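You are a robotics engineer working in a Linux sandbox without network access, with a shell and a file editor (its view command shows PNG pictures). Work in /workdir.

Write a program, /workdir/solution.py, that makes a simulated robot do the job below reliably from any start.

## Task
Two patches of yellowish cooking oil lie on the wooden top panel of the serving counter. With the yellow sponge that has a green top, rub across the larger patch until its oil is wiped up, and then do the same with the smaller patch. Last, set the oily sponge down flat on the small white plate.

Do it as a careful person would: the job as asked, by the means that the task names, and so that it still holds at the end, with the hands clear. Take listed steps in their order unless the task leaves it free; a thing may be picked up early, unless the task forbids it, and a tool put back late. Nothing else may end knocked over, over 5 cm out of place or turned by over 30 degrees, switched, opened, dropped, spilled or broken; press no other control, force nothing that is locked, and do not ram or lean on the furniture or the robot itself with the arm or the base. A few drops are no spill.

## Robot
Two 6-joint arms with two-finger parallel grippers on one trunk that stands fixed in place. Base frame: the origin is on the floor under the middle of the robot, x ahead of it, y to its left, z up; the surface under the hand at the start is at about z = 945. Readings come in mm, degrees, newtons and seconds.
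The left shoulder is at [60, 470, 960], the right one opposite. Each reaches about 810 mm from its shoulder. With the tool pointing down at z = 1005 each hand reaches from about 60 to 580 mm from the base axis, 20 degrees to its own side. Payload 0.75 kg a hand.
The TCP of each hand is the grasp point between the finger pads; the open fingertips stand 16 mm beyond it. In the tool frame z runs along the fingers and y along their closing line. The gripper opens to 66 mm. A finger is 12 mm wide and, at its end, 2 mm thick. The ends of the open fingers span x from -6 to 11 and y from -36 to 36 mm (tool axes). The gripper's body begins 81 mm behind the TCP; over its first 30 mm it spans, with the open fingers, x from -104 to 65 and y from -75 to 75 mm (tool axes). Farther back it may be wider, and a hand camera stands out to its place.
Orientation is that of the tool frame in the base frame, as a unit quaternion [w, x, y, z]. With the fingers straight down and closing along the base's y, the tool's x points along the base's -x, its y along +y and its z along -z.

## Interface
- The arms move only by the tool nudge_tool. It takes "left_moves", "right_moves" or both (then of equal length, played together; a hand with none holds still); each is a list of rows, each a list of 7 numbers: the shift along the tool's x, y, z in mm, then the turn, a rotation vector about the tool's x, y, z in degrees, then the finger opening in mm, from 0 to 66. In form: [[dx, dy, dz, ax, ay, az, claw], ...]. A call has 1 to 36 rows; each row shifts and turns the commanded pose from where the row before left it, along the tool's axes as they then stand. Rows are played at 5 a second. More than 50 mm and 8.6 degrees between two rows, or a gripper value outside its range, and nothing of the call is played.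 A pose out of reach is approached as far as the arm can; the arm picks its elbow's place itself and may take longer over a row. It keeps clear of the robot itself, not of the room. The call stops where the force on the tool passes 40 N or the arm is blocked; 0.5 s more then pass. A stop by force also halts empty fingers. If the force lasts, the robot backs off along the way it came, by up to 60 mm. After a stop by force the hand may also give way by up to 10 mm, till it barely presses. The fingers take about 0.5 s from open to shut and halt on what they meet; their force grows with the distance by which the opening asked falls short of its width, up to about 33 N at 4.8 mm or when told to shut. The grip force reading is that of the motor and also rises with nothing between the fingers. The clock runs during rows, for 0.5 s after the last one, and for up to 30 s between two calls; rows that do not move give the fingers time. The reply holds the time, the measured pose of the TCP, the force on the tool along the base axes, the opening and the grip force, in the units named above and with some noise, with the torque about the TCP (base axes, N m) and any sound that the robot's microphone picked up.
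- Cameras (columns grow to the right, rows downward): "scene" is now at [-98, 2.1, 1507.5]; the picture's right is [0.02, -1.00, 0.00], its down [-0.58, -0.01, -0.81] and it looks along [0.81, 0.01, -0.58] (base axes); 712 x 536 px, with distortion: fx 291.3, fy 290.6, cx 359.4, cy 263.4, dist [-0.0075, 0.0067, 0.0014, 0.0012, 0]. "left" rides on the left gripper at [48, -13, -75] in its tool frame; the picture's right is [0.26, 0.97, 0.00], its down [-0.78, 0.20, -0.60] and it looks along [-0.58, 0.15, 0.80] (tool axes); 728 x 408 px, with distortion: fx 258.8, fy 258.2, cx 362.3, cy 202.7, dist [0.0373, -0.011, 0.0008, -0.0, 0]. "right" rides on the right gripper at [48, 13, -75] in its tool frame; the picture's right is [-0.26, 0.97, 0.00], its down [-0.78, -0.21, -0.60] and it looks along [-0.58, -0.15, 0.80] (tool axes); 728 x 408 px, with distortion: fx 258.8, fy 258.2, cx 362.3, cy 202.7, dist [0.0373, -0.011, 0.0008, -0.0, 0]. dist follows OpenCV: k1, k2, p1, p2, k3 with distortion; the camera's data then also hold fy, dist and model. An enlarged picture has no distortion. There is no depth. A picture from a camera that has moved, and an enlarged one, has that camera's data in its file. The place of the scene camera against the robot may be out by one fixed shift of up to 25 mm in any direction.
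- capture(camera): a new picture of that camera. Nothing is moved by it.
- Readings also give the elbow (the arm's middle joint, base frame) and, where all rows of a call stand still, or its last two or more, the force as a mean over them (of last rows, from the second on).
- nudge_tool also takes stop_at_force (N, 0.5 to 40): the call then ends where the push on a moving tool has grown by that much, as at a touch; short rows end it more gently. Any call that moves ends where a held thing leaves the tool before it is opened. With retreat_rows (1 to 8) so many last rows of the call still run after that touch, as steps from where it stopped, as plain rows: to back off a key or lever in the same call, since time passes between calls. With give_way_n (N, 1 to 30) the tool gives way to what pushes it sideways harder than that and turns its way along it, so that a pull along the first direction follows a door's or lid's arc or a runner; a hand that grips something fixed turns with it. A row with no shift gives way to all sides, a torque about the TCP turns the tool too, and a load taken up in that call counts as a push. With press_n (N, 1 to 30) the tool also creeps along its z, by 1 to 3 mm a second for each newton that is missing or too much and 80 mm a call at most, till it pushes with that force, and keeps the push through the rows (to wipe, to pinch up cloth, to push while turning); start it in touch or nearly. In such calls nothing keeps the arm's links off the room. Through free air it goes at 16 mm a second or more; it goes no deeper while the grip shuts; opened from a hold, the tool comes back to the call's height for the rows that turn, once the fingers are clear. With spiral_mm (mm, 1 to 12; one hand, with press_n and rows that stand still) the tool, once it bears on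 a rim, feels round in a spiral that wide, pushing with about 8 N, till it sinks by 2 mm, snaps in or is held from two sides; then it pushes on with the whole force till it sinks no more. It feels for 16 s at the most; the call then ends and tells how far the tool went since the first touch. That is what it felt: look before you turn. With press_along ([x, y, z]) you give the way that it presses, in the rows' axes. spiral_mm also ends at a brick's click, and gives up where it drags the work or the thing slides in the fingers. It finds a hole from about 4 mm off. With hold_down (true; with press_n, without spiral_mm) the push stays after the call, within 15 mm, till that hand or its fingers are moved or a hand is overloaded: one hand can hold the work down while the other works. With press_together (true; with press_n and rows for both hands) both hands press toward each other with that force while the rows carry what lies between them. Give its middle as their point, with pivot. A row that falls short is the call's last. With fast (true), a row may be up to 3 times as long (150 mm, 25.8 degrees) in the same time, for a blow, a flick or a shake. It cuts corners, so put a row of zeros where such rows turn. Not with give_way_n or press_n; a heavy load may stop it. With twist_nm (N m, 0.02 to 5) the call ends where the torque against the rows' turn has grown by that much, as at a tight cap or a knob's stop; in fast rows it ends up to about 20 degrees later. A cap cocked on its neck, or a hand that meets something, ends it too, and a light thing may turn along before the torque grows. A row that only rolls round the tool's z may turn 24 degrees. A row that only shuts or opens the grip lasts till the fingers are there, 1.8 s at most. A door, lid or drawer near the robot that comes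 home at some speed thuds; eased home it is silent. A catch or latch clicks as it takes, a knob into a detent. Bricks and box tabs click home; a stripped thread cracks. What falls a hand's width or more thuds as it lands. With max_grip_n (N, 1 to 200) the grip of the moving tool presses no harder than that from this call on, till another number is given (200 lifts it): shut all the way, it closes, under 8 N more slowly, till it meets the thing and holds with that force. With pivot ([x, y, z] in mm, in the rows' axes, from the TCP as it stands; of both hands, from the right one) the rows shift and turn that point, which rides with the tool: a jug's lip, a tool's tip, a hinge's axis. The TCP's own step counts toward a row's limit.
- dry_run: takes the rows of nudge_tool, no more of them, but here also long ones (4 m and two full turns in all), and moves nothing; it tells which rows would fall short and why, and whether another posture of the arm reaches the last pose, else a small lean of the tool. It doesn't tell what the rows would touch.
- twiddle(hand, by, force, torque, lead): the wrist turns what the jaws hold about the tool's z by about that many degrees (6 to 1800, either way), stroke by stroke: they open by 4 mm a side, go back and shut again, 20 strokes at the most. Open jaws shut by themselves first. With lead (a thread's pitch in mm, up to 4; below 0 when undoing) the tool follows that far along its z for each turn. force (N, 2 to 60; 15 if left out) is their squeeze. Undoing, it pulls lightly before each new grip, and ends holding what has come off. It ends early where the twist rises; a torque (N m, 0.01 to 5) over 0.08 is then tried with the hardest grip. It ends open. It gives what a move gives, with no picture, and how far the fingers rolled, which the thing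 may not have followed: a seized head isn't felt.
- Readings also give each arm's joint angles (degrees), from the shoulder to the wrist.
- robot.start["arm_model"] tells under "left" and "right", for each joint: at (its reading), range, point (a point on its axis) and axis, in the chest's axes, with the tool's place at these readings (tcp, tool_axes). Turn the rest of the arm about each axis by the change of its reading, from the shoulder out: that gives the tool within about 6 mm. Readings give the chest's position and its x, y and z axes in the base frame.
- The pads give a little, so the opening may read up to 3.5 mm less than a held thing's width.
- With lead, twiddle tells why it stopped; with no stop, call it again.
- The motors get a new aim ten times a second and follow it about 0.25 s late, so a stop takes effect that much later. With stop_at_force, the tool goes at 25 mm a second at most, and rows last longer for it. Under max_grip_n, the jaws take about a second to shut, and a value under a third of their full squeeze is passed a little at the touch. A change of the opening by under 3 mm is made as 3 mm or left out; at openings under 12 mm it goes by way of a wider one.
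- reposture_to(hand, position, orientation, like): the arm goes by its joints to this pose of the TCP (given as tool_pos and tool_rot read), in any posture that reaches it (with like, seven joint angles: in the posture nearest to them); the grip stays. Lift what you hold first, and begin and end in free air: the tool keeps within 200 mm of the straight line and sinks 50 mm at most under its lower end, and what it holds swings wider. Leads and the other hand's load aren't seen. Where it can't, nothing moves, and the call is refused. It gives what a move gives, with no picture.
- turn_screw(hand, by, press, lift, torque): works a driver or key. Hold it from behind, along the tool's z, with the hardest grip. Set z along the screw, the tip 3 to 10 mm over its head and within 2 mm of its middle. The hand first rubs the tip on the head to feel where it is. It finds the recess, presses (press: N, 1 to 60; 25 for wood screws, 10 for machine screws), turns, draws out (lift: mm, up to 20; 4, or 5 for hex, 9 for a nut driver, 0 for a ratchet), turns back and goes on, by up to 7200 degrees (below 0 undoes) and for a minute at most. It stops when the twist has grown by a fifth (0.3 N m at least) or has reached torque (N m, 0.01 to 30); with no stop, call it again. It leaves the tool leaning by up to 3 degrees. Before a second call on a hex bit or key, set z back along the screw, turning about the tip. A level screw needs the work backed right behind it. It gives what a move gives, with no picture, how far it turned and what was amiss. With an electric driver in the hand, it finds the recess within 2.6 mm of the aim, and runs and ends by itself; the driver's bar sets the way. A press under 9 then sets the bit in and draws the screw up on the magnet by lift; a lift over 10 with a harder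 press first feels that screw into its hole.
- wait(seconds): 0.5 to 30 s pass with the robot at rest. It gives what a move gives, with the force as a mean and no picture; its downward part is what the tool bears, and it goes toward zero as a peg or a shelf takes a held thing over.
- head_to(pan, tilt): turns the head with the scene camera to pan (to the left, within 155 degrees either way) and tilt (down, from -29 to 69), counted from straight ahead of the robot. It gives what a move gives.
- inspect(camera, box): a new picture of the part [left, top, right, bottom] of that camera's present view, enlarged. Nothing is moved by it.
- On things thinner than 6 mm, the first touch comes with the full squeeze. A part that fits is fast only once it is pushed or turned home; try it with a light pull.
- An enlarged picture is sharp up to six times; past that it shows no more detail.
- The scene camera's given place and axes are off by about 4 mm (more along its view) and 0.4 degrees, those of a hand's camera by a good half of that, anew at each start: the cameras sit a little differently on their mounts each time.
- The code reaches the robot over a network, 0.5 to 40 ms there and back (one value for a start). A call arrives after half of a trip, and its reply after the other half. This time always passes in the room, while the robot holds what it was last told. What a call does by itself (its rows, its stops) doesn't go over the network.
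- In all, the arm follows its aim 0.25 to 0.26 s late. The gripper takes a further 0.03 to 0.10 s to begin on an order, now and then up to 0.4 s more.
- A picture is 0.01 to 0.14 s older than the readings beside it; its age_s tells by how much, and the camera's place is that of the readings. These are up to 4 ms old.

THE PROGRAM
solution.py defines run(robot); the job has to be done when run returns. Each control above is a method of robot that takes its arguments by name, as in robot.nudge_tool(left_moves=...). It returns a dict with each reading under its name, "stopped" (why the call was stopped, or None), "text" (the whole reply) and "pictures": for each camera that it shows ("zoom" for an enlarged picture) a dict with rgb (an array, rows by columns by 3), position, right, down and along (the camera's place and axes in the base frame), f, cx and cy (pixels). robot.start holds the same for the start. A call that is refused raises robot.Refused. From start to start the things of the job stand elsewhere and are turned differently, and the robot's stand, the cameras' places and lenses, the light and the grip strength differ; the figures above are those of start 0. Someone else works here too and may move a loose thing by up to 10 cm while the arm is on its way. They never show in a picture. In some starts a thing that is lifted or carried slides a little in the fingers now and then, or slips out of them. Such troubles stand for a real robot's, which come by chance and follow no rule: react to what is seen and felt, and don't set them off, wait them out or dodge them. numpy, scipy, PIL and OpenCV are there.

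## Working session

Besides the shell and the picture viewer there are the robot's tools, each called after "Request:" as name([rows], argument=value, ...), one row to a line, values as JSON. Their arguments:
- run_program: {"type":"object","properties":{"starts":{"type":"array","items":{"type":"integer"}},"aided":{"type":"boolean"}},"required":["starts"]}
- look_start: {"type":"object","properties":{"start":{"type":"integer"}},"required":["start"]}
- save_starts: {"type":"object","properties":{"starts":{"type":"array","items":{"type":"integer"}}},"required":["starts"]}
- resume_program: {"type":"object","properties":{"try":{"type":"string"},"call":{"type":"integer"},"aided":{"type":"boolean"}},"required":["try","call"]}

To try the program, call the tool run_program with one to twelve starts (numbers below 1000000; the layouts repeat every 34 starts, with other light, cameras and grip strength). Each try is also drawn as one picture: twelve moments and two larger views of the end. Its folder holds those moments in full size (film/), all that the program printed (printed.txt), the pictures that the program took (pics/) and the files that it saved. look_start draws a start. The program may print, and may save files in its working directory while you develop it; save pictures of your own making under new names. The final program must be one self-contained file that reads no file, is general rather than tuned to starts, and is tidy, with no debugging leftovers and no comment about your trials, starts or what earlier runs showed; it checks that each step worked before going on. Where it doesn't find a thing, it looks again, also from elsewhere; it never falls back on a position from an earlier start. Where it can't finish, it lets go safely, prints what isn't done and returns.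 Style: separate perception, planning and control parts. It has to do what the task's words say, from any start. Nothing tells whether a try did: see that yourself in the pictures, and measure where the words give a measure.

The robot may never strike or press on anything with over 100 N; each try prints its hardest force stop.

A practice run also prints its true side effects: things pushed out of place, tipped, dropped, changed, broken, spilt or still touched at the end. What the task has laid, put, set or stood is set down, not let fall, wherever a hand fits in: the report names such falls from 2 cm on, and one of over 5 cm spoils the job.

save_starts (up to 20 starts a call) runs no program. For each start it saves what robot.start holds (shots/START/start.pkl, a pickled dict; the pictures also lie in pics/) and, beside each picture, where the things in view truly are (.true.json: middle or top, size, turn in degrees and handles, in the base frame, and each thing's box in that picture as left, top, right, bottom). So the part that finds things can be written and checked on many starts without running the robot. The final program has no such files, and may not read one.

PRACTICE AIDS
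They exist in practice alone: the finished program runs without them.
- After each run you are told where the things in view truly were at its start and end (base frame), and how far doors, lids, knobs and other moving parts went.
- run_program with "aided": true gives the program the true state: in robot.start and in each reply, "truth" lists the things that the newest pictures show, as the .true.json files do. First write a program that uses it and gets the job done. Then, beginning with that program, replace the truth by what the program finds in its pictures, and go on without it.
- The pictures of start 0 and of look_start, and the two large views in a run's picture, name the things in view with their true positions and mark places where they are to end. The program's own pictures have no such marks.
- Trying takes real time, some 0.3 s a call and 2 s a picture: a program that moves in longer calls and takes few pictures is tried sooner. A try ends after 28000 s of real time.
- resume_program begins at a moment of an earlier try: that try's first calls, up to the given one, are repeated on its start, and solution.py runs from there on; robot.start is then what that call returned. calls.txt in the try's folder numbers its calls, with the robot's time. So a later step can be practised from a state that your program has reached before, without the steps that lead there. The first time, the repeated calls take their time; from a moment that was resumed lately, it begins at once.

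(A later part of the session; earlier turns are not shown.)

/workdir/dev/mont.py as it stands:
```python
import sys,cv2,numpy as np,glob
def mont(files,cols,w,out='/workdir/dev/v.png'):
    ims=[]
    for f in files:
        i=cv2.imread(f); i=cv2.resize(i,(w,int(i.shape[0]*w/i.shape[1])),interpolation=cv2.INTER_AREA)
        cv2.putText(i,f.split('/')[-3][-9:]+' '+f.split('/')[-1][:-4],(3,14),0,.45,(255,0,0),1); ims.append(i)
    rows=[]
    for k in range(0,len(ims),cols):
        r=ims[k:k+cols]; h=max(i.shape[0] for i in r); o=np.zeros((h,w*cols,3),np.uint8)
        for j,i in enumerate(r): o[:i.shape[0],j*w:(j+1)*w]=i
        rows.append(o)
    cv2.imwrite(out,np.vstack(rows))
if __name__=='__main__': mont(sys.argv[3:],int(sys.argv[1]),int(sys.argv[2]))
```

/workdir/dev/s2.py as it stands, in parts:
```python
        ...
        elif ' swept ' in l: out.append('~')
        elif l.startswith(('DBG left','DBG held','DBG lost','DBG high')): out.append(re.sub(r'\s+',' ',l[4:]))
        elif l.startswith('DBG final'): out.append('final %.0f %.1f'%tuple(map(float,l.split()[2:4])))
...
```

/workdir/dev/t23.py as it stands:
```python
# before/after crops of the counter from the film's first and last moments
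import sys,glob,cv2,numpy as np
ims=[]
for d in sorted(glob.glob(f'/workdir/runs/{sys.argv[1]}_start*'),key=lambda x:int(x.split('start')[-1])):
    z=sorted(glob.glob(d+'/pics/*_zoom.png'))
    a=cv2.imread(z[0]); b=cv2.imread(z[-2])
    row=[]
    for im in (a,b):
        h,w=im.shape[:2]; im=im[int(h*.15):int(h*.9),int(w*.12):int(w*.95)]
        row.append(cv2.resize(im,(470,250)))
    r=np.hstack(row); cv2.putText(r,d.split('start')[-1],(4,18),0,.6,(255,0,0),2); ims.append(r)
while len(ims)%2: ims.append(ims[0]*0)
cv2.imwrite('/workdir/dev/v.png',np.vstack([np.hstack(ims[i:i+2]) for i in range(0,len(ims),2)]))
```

Request:
run_program(starts=[126,127,128,129,130,131,132,133,134,135,154,159])

```text
start 126: the program ran to its end; ended at 217 s after 155 calls; force stops 0; side effects: none; picture: runs/022_start126/film.png
truly, at the start (base frame, mm): sponge middle [356.0, 208.0, 961.0]; small tea plate middle [489.0, -66.0, 955.0], turned 10.0 degrees; nail brush middle [500.0, -300.0, 962.0], turned -90.0 degrees
truly, at the end (base frame, mm): sponge middle [494.0, -68.0, 967.0]; small tea plate middle [489.0, -66.0, 955.0], turned 10.0 degrees; nail brush middle [500.0, -300.0, 962.0], turned -90.0 degrees

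start 127: the program ran to its end; ended at 250 s after 205 calls; force stops 0; side effects: none; picture: runs/022_start127/film.png
truly, at the start (base frame, mm): sponge middle [413.0, 93.0, 961.0]; small tea plate middle [565.0, -38.0, 955.0], turned -92.0 degrees; nail brush middle [500.0, -450.0, 962.0], turned -90.0 degrees
truly, at the end (base frame, mm): sponge middle [564.0, -37.0, 967.0]; small tea plate middle [565.0, -38.0, 955.0], turned -92.0 degrees; nail brush middle [500.0, -450.0, 962.0], turned -90.0 degrees

start 128: the program ran to its end; ended at 368 s after 288 calls; force stops 0; side effects: none; picture: runs/022_start128/film.png
truly, at the start (base frame, mm): sponge middle [504.0, 268.0, 961.0]; small tea plate middle [701.0, 130.0, 955.0], turned 162.0 degrees
truly, at the end (base frame, mm): sponge middle [702.0, 128.0, 984.0]; small tea plate middle [701.0, 130.0, 955.0], turned 162.0 degrees

start 129: the program ran to its end; ended at 254 s after 220 calls; force stops 0; side effects: none; picture: runs/022_start129/film.png
truly, at the start (base frame, mm): sponge middle [415.0, 59.0, 961.0]; small tea plate middle [610.0, -248.0, 955.0], turned 158.0 degrees; nail brush middle [550.0, -500.0, 962.0], turned -90.0 degrees
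truly, at the end (base frame, mm): sponge middle [614.0, -248.0, 967.0]; small tea plate middle [610.0, -248.0, 955.0], turned 158.0 degrees; nail brush middle [550.0, -500.0, 962.0], turned -90.0 degrees

start 130: the program ran to its end; ended at 205 s after 157 calls; force stops 0; side effects: none; picture: runs/022_start130/film.png
truly, at the start (base frame, mm): sponge middle [328.0, 217.0, 961.0]; small tea plate middle [533.0, 28.0, 955.0], turned 124.0 degrees; nail brush middle [500.0, -300.0, 962.0], turned -90.0 degrees
truly, at the end (base frame, mm): sponge middle [534.0, 32.0, 967.0]; small tea plate middle [533.0, 28.0, 955.0], turned 124.0 degrees; nail brush middle [500.0, -300.0, 962.0], turned -90.0 degrees

start 131: the program ran to its end; ended at 279 s after 218 calls; force stops 0; side effects: none; picture: runs/022_start131/film.png
truly, at the start (base frame, mm): sponge middle [364.0, -6.0, 961.0]; small tea plate middle [561.0, -34.0, 955.0], turned -23.0 degrees; nail brush middle [550.0, -450.0, 962.0], turned -90.0 degrees
truly, at the end (base frame, mm): sponge middle [564.0, -33.0, 967.0]; small tea plate middle [561.0, -34.0, 955.0], turned -23.0 degrees; nail brush middle [550.0, -450.0, 962.0], turned -90.0 degrees

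start 132: the program ran to its end; ended at 259 s after 207 calls; force stops 0; side effects: none; picture: runs/022_start132/film.png
truly, at the start (base frame, mm): sponge middle [380.0, 30.0, 961.0]; small tea plate middle [530.0, -169.0, 955.0], turned 152.0 degrees; nail brush middle [500.0, -400.0, 962.0], turned -90.0 degrees
truly, at the end (base frame, mm): sponge middle [533.0, -166.0, 967.0]; small tea plate middle [530.0, -169.0, 955.0], turned 152.0 degrees; nail brush middle [500.0, -400.0, 962.0], turned -90.0 degrees

start 133: the program ran to its end; ended at 208 s after 152 calls; force stops 0; side effects: none; picture: runs/022_start133/film.png
truly, at the start (base frame, mm): sponge middle [429.0, 269.0, 961.0]; small tea plate middle [585.0, 22.0, 955.0], turned -143.0 degrees; nail brush middle [500.0, -200.0, 962.0], turned -90.0 degrees
truly, at the end (base frame, mm): sponge middle [585.0, 21.0, 967.0]; small tea plate middle [585.0, 22.0, 955.0], turned -143.0 degrees; nail brush middle [500.0, -200.0, 962.0], turned -90.0 degrees

start 134: the program ran to its end; ended at 225 s after 160 calls; force stops 0; side effects: none; picture: runs/022_start134/film.png
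truly, at the start (base frame, mm): sponge middle [503.0, 188.0, 961.0]; small tea plate middle [714.0, 130.0, 955.0], turned -125.0 degrees; nail brush middle [650.0, -250.0, 962.0], turned -90.0 degrees
truly, at the end (base frame, mm): sponge middle [715.0, 129.0, 967.0]; small tea plate middle [714.0, 130.0, 955.0], turned -125.0 degrees

start 135: the program ran to its end; ended at 224 s after 158 calls; force stops 0; side effects: none; picture: runs/022_start135/film.png
truly, at the start (base frame, mm): sponge middle [379.0, 91.0, 961.0]; small tea plate middle [608.0, -189.0, 955.0], turned -174.0 degrees; nail brush middle [550.0, -400.0, 962.0], turned -90.0 degrees
truly, at the end (base frame, mm): sponge middle [605.0, -191.0, 967.0]; small tea plate middle [608.0, -189.0, 955.0], turned -174.0 degrees; nail brush middle [550.0, -400.0, 962.0], turned -90.0 degrees

start 154: the program ran to its end; ended at 277 s after 195 calls; force stops 0; side effects: none; picture: runs/022_start154/film.png
truly, at the start (base frame, mm): sponge middle [442.0, -41.0, 961.0]; small tea plate middle [544.0, -245.0, 955.0], turned 179.0 degrees; nail brush middle [550.0, -500.0, 962.0], turned -90.0 degrees
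truly, at the end (base frame, mm): sponge middle [545.0, -243.0, 967.0]; small tea plate middle [544.0, -245.0, 955.0], turned 179.0 degrees; nail brush middle [550.0, -500.0, 962.0], turned -90.0 degrees

start 159: the program ran to its end; ended at 274 s after 214 calls; force stops 0; side effects: none; picture: runs/022_start159/film.png
truly, at the start (base frame, mm): sponge middle [556.0, 53.0, 961.0]; small tea plate middle [702.0, -114.0, 955.0], turned 171.0 degrees; nail brush middle [600.0, -400.0, 962.0], turned -90.0 degrees
truly, at the end (base frame, mm): sponge middle [700.0, -118.0, 967.0]; small tea plate middle [702.0, -114.0, 955.0], turned 171.0 degrees; nail brush middle [600.0, -400.0, 962.0], turned -90.0 degrees
```

```bash
cd /workdir/dev; sed -i "s/elif l.startswith(('DBG left','DBG held','DBG lost','DBG high')): /elif l.startswith(('DBG left','DBG held','DBG lost','DBG stuck','DBG plate')): /" s2.py; python3 s2.py 022; python3 t23.py 022
```

```text
start126 l38 l45 l38 l45 e8 ~ ~ ~ left [0, 0] OK ~ ~ ~ left [0, 0] OK held [ 6.1 -2.5 0. ] [0. 0. 6.] r3 final 4 0.9 OK | h (5, 10) gap (31.5, 31.9)
start127 l30R e5 r6 r30 e5 ~ ~ ~ left [0, 0] OK ~ ~ ~ left [0, 0] OK held [-0.1 1.8 0. ] [-0.8 -0.7 6. ] r6 final 1 0.2 OK | h (-2, 3) gap (32.5, 33.8)
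start128 l45 l50 e4 ~ ~ ~ left [0, 0] OK ~ ~ ~ left [0, 0] OK held [ 2.6 -15.2 0. ] [0. 0. 6.] held [-0.4 -1. 0. ] [0. 0. 6.] stuck stuck stuck stuck stuck <<Stopped: the sponge sticks between the open fingers. Not done: set the sponge down on the plate.>> | h (1, 6) gap (37.0, 37.0)
start129 l38R e8 r6 r30 r20 e4 plate doubt None ~ ~ ~ left [0, 0] OK ~ ~ ~ left [0, 0] OK plate doubt None held [ 2.1 -3.1 0. ] [0. 0. 6.] r8 final 3 0.7 OK | h (-2, 6) gap (32.2, 34.1)
start130 l45 l38 e12 ~ ~ ~ left [0, 0] OK ~ ~ ~ left [0, 0] OK held [1.2 2.5 0. ] [0. 0. 6.] r4 final 4 0.2 OK | h (7, 9) gap (33.7, 34.0)
start131 l38R e3 stuck r5 r38 e4 ~ ~ ~ left [0, 0] OK ~ ~ ~ left [0, 24] left [0, 0] OK held [5.1 1.3 0. ] [0. 0. 6.] r6 final 2 0.7 OK | h (-4, 2) gap (31.6, 35.1)
start132 l30R e4 r5 r20 e4 plate doubt None ~ ~ ~ left [0, 0] OK ~ ~ ~ left [0, 0] OK held [-0. 5. 0.] [0. 0. 6.] r9 final 4 0.8 OK | h (-4, 0) gap (33.5, 33.7)
start133 l38 e6 ~ ~ ~ left [0, 0] OK ~ ~ ~ left [0, 0] OK held [ 1.4 -3.6 0. ] [-0.8 0.7 6. ] r7 final 1 0.6 OK | h (-1, 1) gap (33.0, 33.3)
start134 l45 e5 ~ ~ ~ left [0, 0] OK plate doubt None ~ ~ ~ left [0, 0] OK held [ 0.5 -5.5 0. ] [-3.6 1.8 6. ] r8 final 1 0.6 OK | h (-8, -3) gap (34.4, 34.8)
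start135 r38 e3 ~ ~ ~ left [0, 0] OK ~ ~ ~ left [0, 0] OK held [ 6.9 10. 0. ] [0. 0. 6.] held [-1.2 -0.4 0. ] [0. 0. 6.] r5 final 5 0.9 OK | h (-3, -2) gap (33.8, 34.1)
start154 r30 e4 ~ ~ ~ left [73, 178] left [58, 193] ~ ~ left [90, 0] left [0, 0] OK ~ ~ ~ left [0, 0] OK held [-0.5 14.9 0. ] [0. 0. 6.] held [ 6.6 -6.4 0. ] [0. 0. 6.] held [5.3 2.4 0. ] [0. 0. 6.] r5 final 2 0.9 OK | h (-2, -1) gap (34.1, 34.2)
start159 l45R e5 r6 r38 r45 e4 ~ ~ ~ left [0, 0] OK ~ ~ ~ left [8, 29] left [0, 0] OK plate doubt None held [ 3.8 -2.9 0. ] [-2.6 -1.5 6. ] r4 final 5 0.2 OK | h (3, 11) gap (32.8, 34.1)
```

View /workdir/dev/v.png

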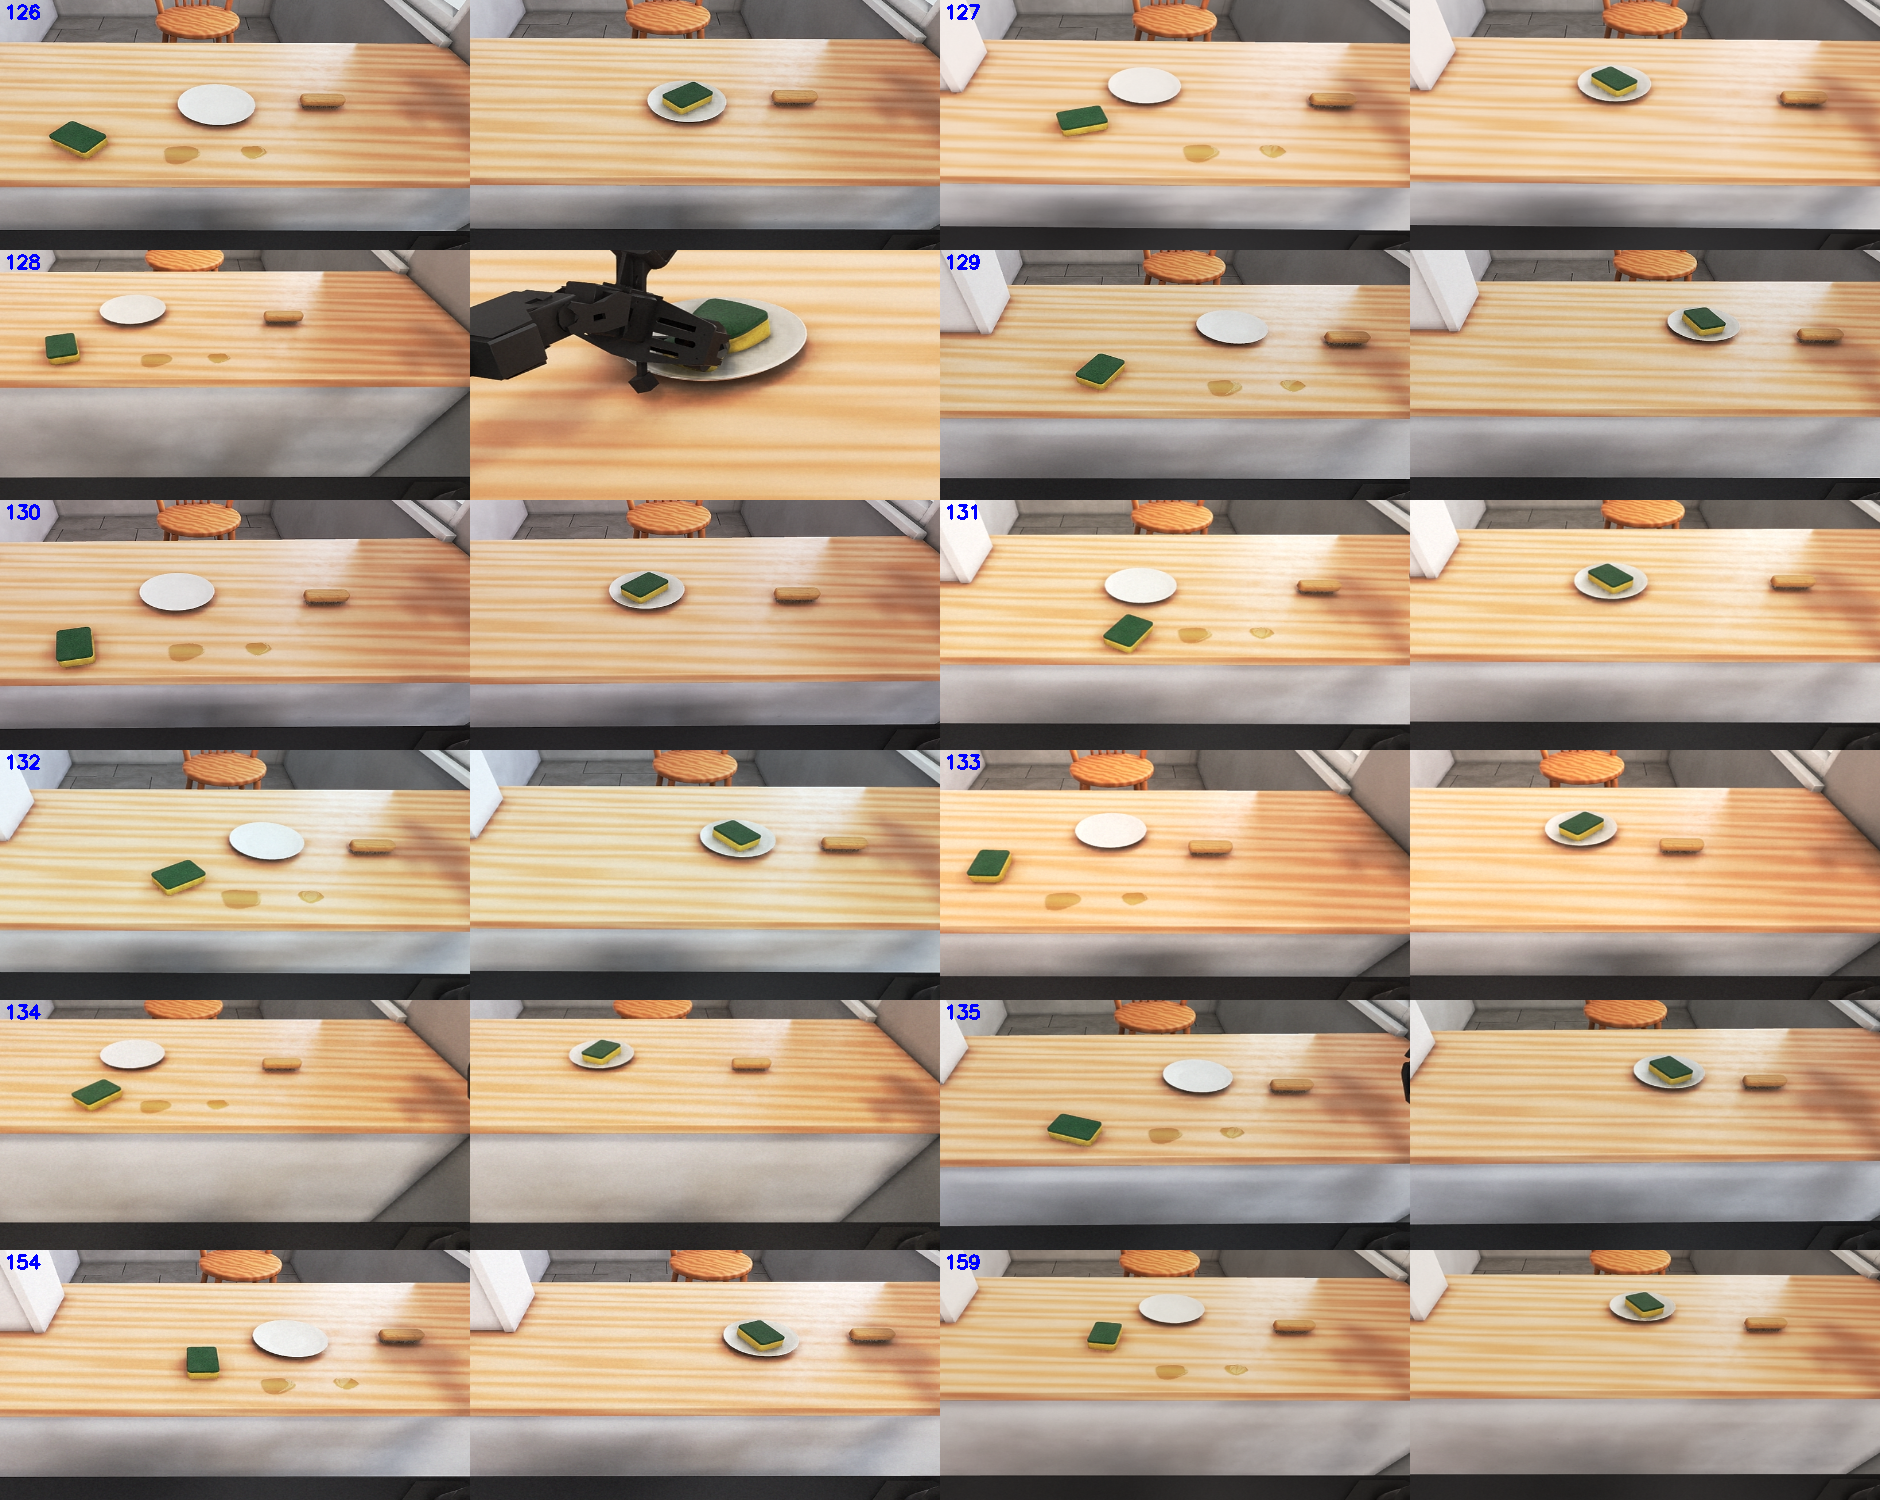

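```bash
cd /workdir; grep -n "" runs/022_start128/printed.txt | cut -c1-170 | (head -22; echo ...; tail -52); ls runs/022_start128/pics | grep png | tail -32 | tr '\n' ' '; ls runs/022_start128/film
```

```text
1:DBG level 937.5135898676205 [(array([462.,  67., 938.]), np.float64(3176.0)), (array([470., -72., 938.]), np.float64(1616.0))]
2:DBG plan Pick(grip=Grip(hand='left', tilt=45.0), heading=np.float64(16.833179655670193), for_relay=False) [493.1 275.9 937.5] 16.8 [690.7 138.6 937.5]
3:DBG gauge [  8.9 -25.2  14.6] [-3.4 -2.1 -1.2] 1
4:DBG plan Pick(grip=Grip(hand='left', tilt=50.0), heading=np.float64(16.833179655670193), for_relay=False) [493.1 275.9 937.5] 16.8 [690.7 138.6 937.5]
5:DBG gauge [  7.9 -27.5  12.1] [-3.3 -1.7 -1.6] 2
6:DBG plan Pick(grip=Grip(hand='left', tilt=50.0), heading=np.float64(16.833179655670193), for_relay=False) [493.1 275.9 937.5] 16.8 [690.7 138.6 937.5]
7:DBG  h 46.0 [-3.4 46.1] [-0.1 -0.6 -0.1]
8:DBG  h 37.0 [-0.3 41.2] [ 0.1 -0.6 -0.6]
9:DBG  h 30.0 [-0.4 30.4] [ 0.2 -0.1 -0.1]
10:DBG  e [-0.5 25.1] [-0. -0. -0.] 0.7
11:DBG  e [ 0.2 24.5] [-0.1 -0.  -0. ] 0.7
12:DBG  e [-0.1 20.9] [-0. -0.  0.] 0.7
13:DBG  e [ 0.6 17.7] [-0.  -0.1  0. ] 0.9
14:DBG  d [0.4 8. ] [-0.  -0.2 -0. ] 0.9
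15:DBG  d [-1.  -2.3] [-0.4  0.5 -1.2] 0.4
16:DBG 24.5 closed [480.5 249.2 970.8] F [-4.2, 4.5, 2.4] gap 43.6 el 110.3 []
17:DBG 27.0 lifted [ 477.9  249.8 1005.4] F [7.9, -5.8, -4.8] gap 38.9 el 110.2 []
18:DBG 32.7 carried [ 485.9   92.8 1018.1] F [-10.6, 8.0, -0.5] gap 37.0 el 100.2 []
19:DBG 41.4 touch 5.3 off [ 3.  -2.5  5.3] [491.1  85.4 975.5] F [0.2, 0.0, 8.3] gap 37.0 el 100.0 []
20:DBG 49.9 swept 583 97 [ -5.  -10.7   2.7] [483.4  77.4 972.9] F [-3.8, 1.5, 6.8] gap 37.0 el 100.2 []
21:DBG 54.4 carried [ 494.9   80.9 1021.5] F [-12.5, 11.0, -2.8] gap 36.6 el 96.4 []
22:DBG 62.8 touch 5.5 off [ 4.8 -0.7  5.5] [504.5  76.2 975.6] F [1.5, -0.5, 9.2] gap 37.0 el 95.8 []
...
160_zoom.png 161_zoom.png 169_left.png 175_left.png 180_left.png 182_left.png 184_left.png 186_left.png 198_left.png 206_left.png 208_left.png 211_left.png 213_left.png 215_left.png 228_left.png 233_left.png 239_left.png 241_left.png 243_left.png 245_left.png 247_left.png 260_left.png 267_left.png 270_left.png 273_left.png 275_left.png 278_left.png 293_left.png 300_left.png 303_left.png 305_left.png 307_left.png 00_0s.png
01_15s.png
02_39s.png
03_60s.png
04_90s.png
05_107s.png
06_142s.png
07_174s.png
08_217s.png
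09_257s.png
10_321s.png
11_368s.png
```

View /workdir/runs/022_start128/film.png

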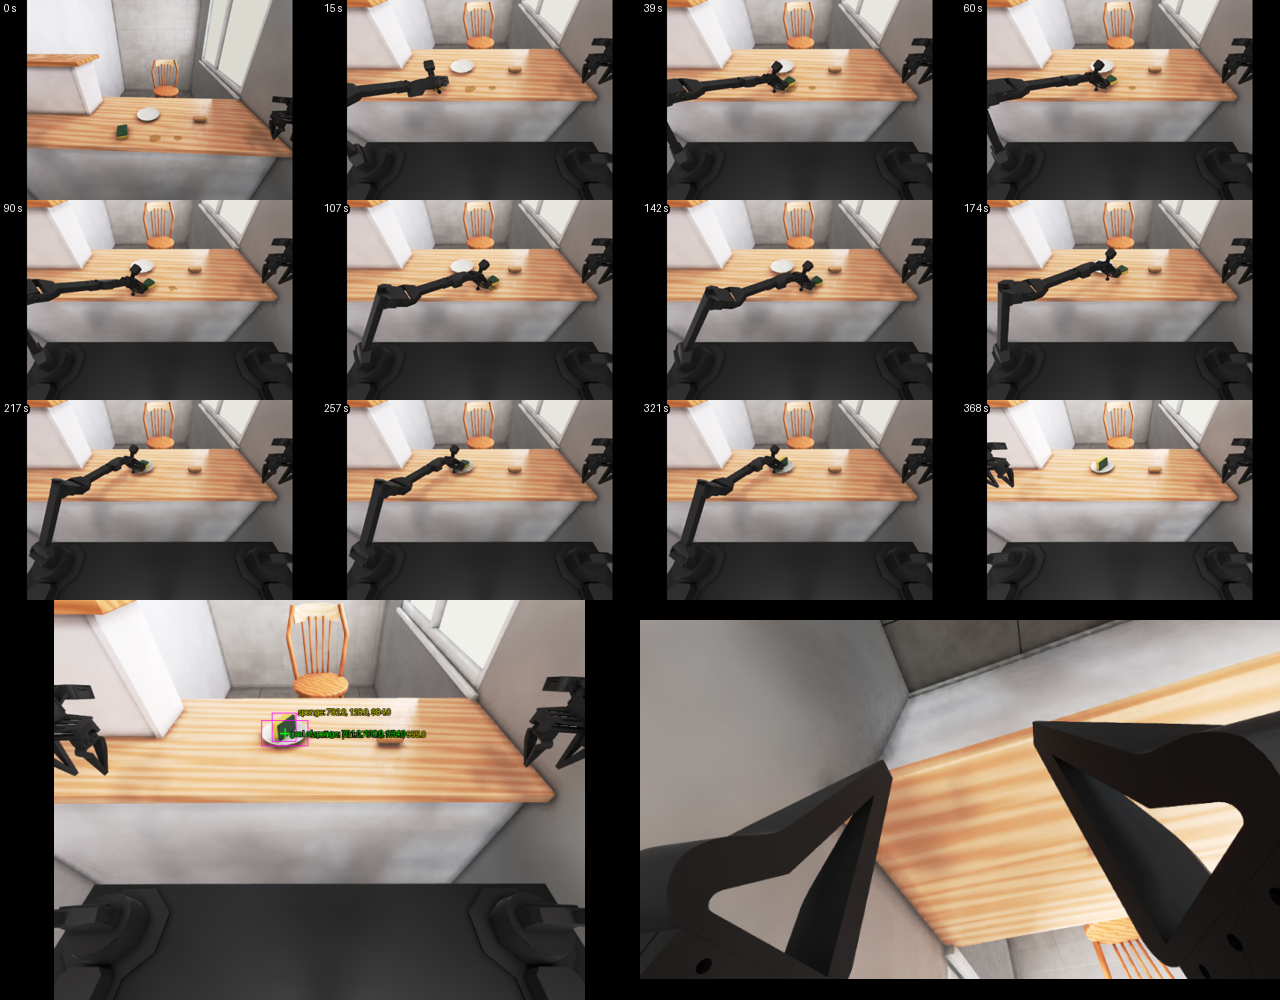

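```bash
cd /workdir; tail -46 runs/022_start128/printed.txt | cut -c1-150; P=runs/022_start128/pics; python3 dev/mont.py 4 470 $P/{169,175,180,182,184,186,198,206,208,211,213,215,228,241,245,247,260,273,275,278,293,303,305,307}_left.png
```

```text
done: wipe up the smaller patch
DBG lean 50.0 50.0
DBG high carry
DBG 176.5 carried [ 674.4  120.5 1042.6] F [-26.2, 13.8, -6.5] gap 36.6 el 52.4 []
DBG check [-0.2 -0.2  0. ]
DBG 187.0 touch 3.5 off [ 2.4 -1.3  3.5] [680.5 117.7 979.6] F [1.9, -1.2, 8.2] gap 37.0 el 53.7 []
DBG check [-0.  -0.4  0. ]
DBG held [  2.6 -15.2   0. ] [0. 0. 6.]
DBG high carry
DBG 191.3 carried [ 673.3  130.  1026.2] F [27.4, -14.7, 2.1] gap 36.6 el 55.8 []
DBG check [0.1 0.1 0. ]
DBG 204.3 touch 1.3 off [3.4 0.8 1.3] [679.2 132.1 977.3] F [3.5, -2.4, 9.2] gap 37.0 el 58.8 []
DBG check [-0.7 -0.3  0. ]
DBG held [-0.4 -1.   0. ] [0. 0. 6.]
DBG  r [ 0.  -5.2  0. ] [676.5 133.3 980.6] []
DBG  r [-0.6  2.6  1.6] [675.9 133.2 988.4] []
DBG  r [-0.9  8.9  2.7] [675.9 133.2 994.7] []
DBG  r [-0.1 16.5  4.1] [ 675.9  134.5 1002.3] []
DBG  r [-0.3 21.4  5.8] [ 675.2  134.9 1007.1] []
DBG stuck
DBG  r [-0.3  0.2  1.1] [677.  131.  985.6] []
DBG  r [-0.8  5.9  2.2] [676.1 131.1 991.3] []
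DBG  r [-1.4 10.7  2.7] [674.9 131.4 996. ] []
DBG  r [-0.3 20.2  4.2] [ 676.2  132.3 1005.4] []
DBG  r [-0.9 27.2  5.1] [ 675.   132.6 1012.4] []
DBG stuck
DBG  r [ 0.2 -1.9  0.4] [680.5 130.4 983.6] []
DBG  r [-0.   3.4  1.4] [680.6 130.3 988.9] []
DBG  r [-0.6 11.5  2.9] [680.  130.4 997. ] []
DBG  r [-0.1 16.   3.4] [ 680.   131.1 1001.5] []
DBG  r [-0.3 21.4  4.1] [ 679.3  131.5 1006.9] []
DBG  r [-0.5 24.5  5.1] [ 678.1  132.1 1009.9] []
DBG stuck
DBG  r [-0.2  3.2  1.3] [681.4 128.6 988.8] []
DBG  r [-0.6  8.1  1.7] [681.2 128.5 993.7] []
DBG  r [-1.  13.7  2.5] [680.2 128.7 999.2] []
DBG  r [-1.3 22.7  3.5] [ 680.2  128.8 1008.3] []
DBG  r [-1.2 30.1  5. ] [ 679.8  129.4 1015.7] []
DBG stuck
DBG  r [-0.2  3.1  0.5] [684.6 131.9 985.1] []
DBG  r [-0.1  7.2  1.8] [684.2 132.4 989.2] []
DBG  r [-0.2 13.1  1. ] [684.1 132.5 995.1] []
DBG  r [-0.3 22.1  5.1] [ 684.1  132.7 1004.1] []
DBG stuck
Stopped: the sponge sticks between the open fingers. Not done: set the sponge down on the plate.
DBG                                                                                                                                                   
```

View /workdir/dev/v.png

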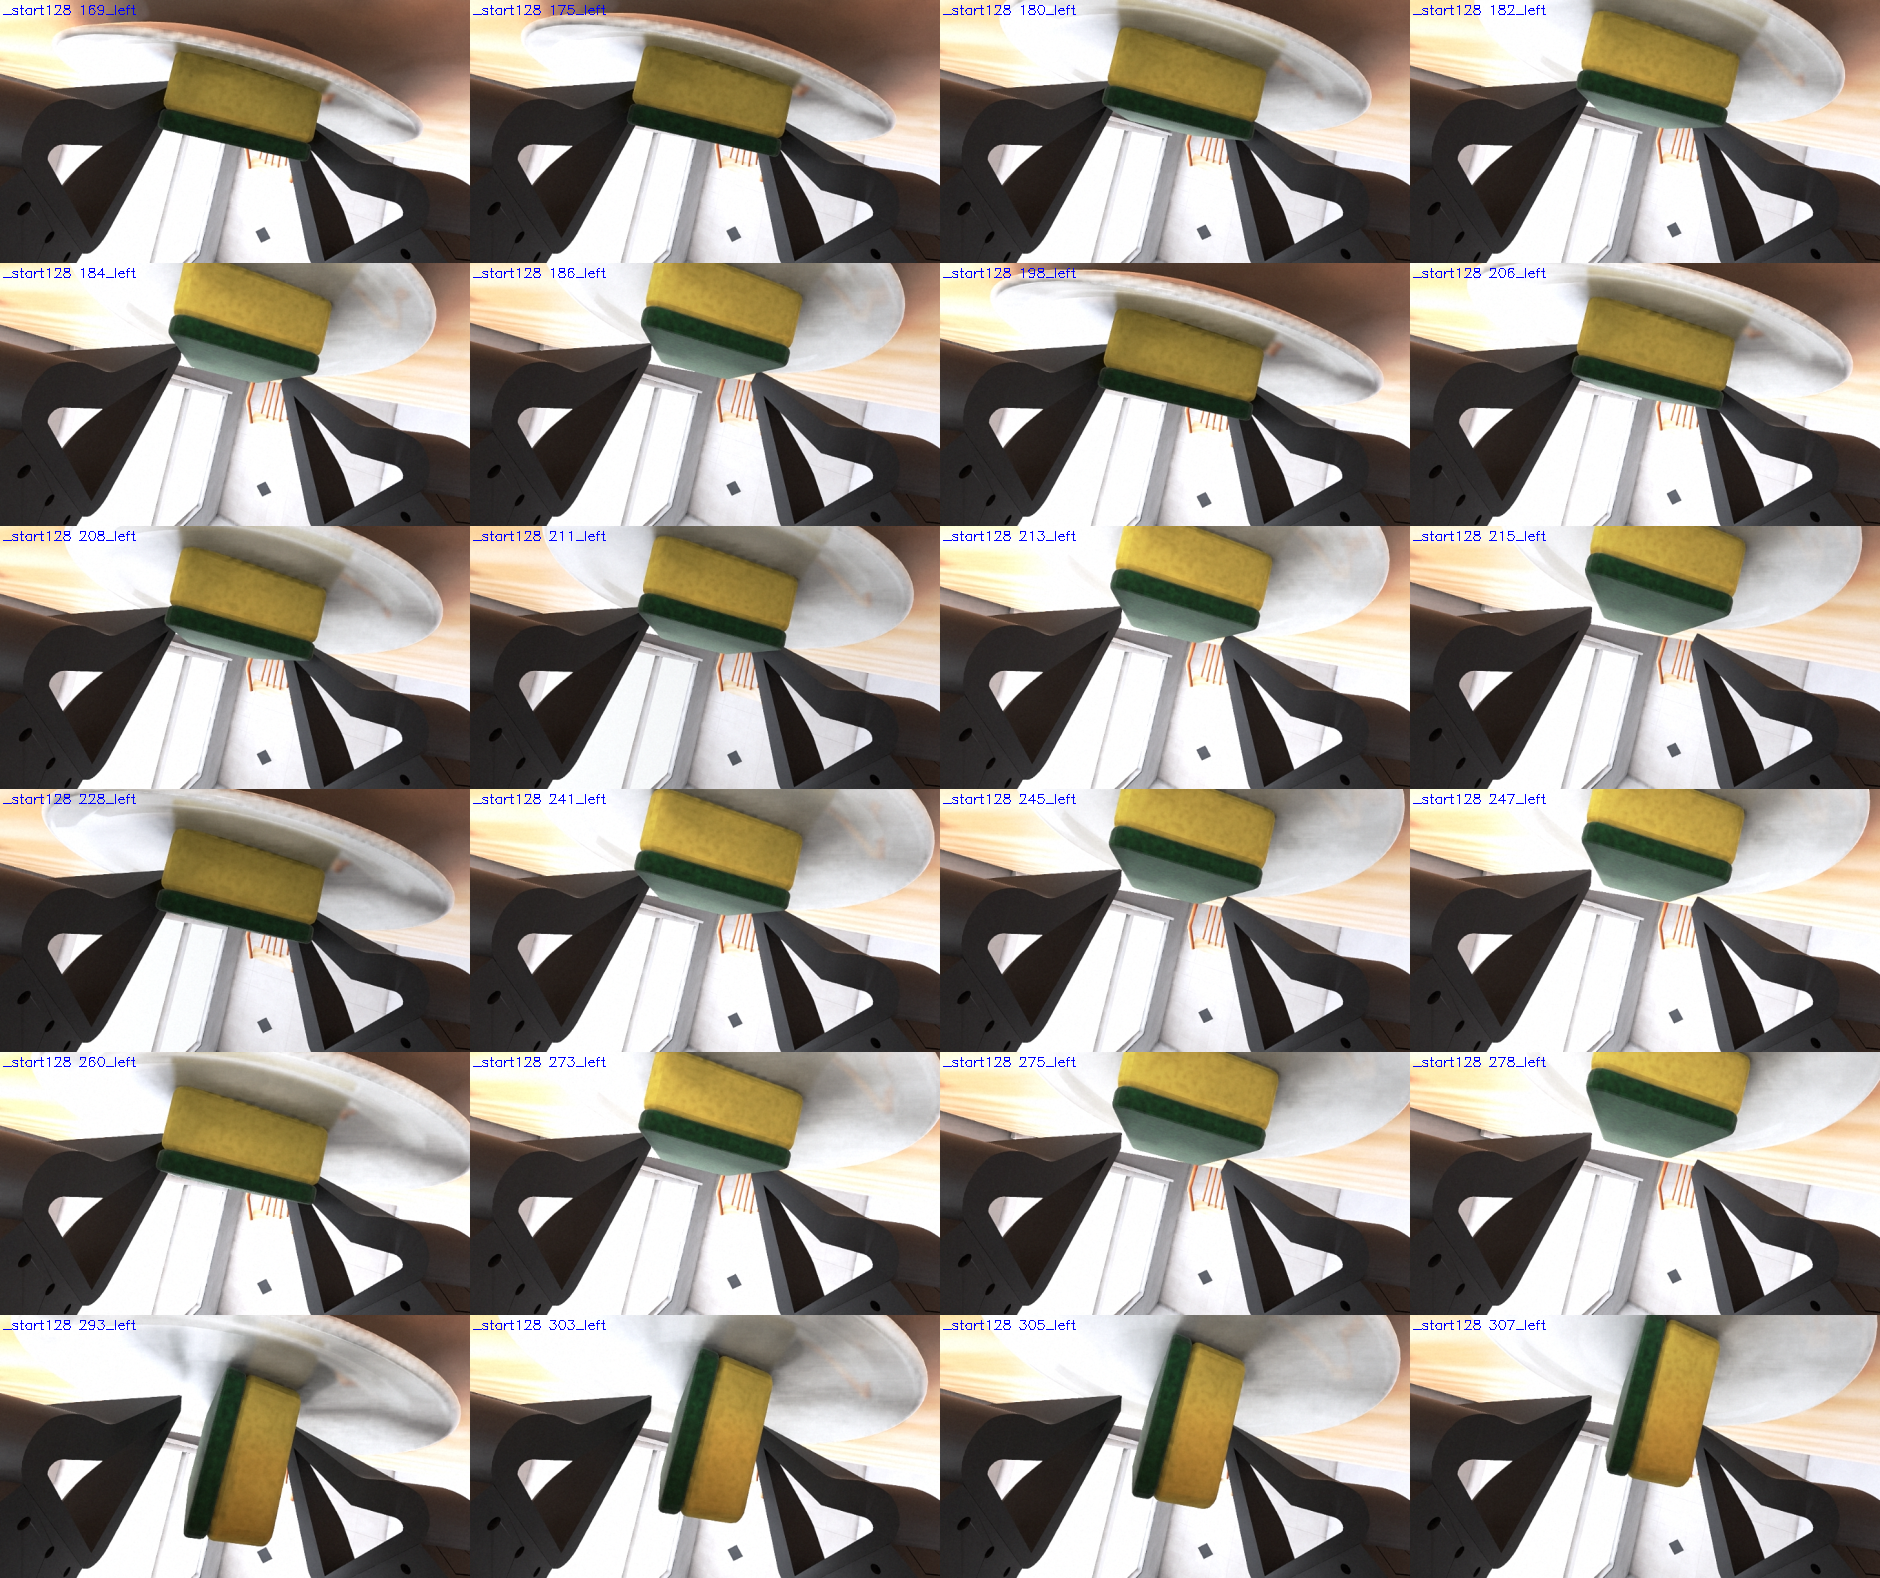

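```bash
cd /workdir; wc -l parts/*.py; cat parts/1_geometry.py
```

```text
  138 parts/1_geometry.py
  344 parts/2_perception.py
  278 parts/3_planning.py
  689 parts/4_control.py
 1449 total
"""Wipe two patches of oil off the counter with the sponge, then lay the sponge on the plate.

The head camera maps the counter. A hand camera guides the jaws round the sponge and
tells how the map is shifted against that arm. Lengths are in mm, angles in degrees,
forces in newtons.
"""
from dataclasses import dataclass
from itertools import chain

import cv2
import numpy as np
from scipy import ndimage
from scipy.optimize import least_squares
from scipy.spatial import cKDTree
from scipy.spatial.transform import Rotation

COUNTER_Z = 945.0
SPONGE_LENGTH, SPONGE_WIDTH, SPONGE_HEIGHT = 94.3, 63.7, 32.0
PLATE_RADIUS, PLATE_RIM, PLATE_FLOOR = 85.1, 20.0, 6.0
HANDS = ("left", "right")
UP = np.array([0.0, 0.0, 1.0])


# ---------------------------------------------------------------------------------------
# Geometry
# ---------------------------------------------------------------------------------------

def turn(vector):
    """The rotation matrix of a rotation vector."""
    return Rotation.from_rotvec(vector, degrees=True).as_matrix()


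def bearing(vector):
    """The direction of vectors, as seen from above."""
    return np.degrees(np.arctan2(vector[..., 1], vector[..., 0]))


def direction(heading):
    """Level unit vectors along the given headings."""
    angle = np.radians(heading)
    return np.stack([np.cos(angle), np.sin(angle), np.zeros_like(angle)], -1)


def level_distance(points, other):
    """How far points lie from another, as seen from above."""
    return np.linalg.norm(points[..., :2] - other[:2], axis=-1)


def wrapped(angle, period=360.0):
    return (angle + period / 2) % period - period / 2


@dataclass
class Pose:
    position: np.ndarray
    axes: np.ndarray

    @staticmethod
    def level(position, heading):
        return Pose(np.asarray(position, float), turn(heading * UP))

    @property
    def heading(self):
        return wrapped(bearing(self.axes[:, 1]) - 90.0)

    def __matmul__(self, other):
        return Pose(self.apply(other.position), self.axes @ other.axes)

    def inverse(self):
        return Pose(-self.axes.T @ self.position, self.axes.T)

    def apply(self, points):
        return np.asarray(points) @ self.axes.T + self.position

    def shifted(self, shift):
        return Pose(self.position + shift, self.axes)

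    def turned(self, vector, pivot):
        """This pose, turned about the pivot by a rotation vector."""
        spin = turn(vector)
        return Pose(pivot + spin @ (self.position - pivot), spin @ self.axes)

    def turn_to(self, other):
        """The rotation vector, in this pose's axes, that leads to the other pose's axes."""
        return Rotation.from_matrix(self.axes.T @ other.axes).as_rotvec(degrees=True)


class View:
    """A picture with the model of the camera that took it."""

    def __init__(self, picture):
        self.rgb = np.asarray(picture["rgb"])
        left, _, right = np.linalg.svd([picture[k] for k in ("right", "down", "along")])
        self.pose = Pose(np.asarray(picture["position"], float), (left @ right).T)
        self.focal = np.array([picture["f"], picture.get("fy", picture["f"])])
        self.centre = np.array([picture["cx"], picture["cy"]])
        self.dist = np.asarray(picture.get("dist", np.zeros(5)), float)
        self.size = np.array(self.rgb.shape[1::-1])

    def project(self, points):
        local = self.pose.inverse().apply(points)
        x, y = (local[..., k] / np.maximum(local[..., 2], 1.0) for k in (0, 1))
        k1, k2, p1, p2 = self.dist[:4]
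        r2 = np.minimum(x * x + y * y, 4.0)
        radial = 1 + k1 * r2 + k2 * r2 * r2
        bent = np.stack([x * radial + 2 * p1 * x * y + p2 * (r2 + 2 * x * x),
                         y * radial + p1 * (r2 + 2 * y * y) + 2 * p2 * x * y], -1)
        return bent * self.focal + self.centre

    def on_level(self, pixels, z):
        """Where the rays through the pixels meet the level plane at height z."""
        bent = (np.asarray(pixels, float).reshape(-1, 1, 2) - self.centre) / self.focal
        plain = cv2.undistortPoints(bent, np.eye(3), self.dist).reshape(-1, 2)
        rays = np.c_[plain, np.ones(len(plain))] @ self.pose.axes.T
        depth = (z - self.pose.position[2]) / np.minimum(rays[:, 2:], -1e-3)
        return self.pose.position + rays * depth

    def pixels_per_mm(self, point):
        return self.focal[0] / np.linalg.norm(point - self.pose.position)


@dataclass
class Area:
    """A level rectangle."""
    low: np.ndarray
    high: np.ndarray
    z: float

    @staticmethod
    def around(point, half_sizes):
        return Area(point[:2] - half_sizes, point[:2] + half_sizes, point[2])

    @property
    def corners(self):
        return np.array([[x, y, self.z] for x in (self.low[0], self.high[0])
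                         for y in (self.low[1], self.high[1])])
```

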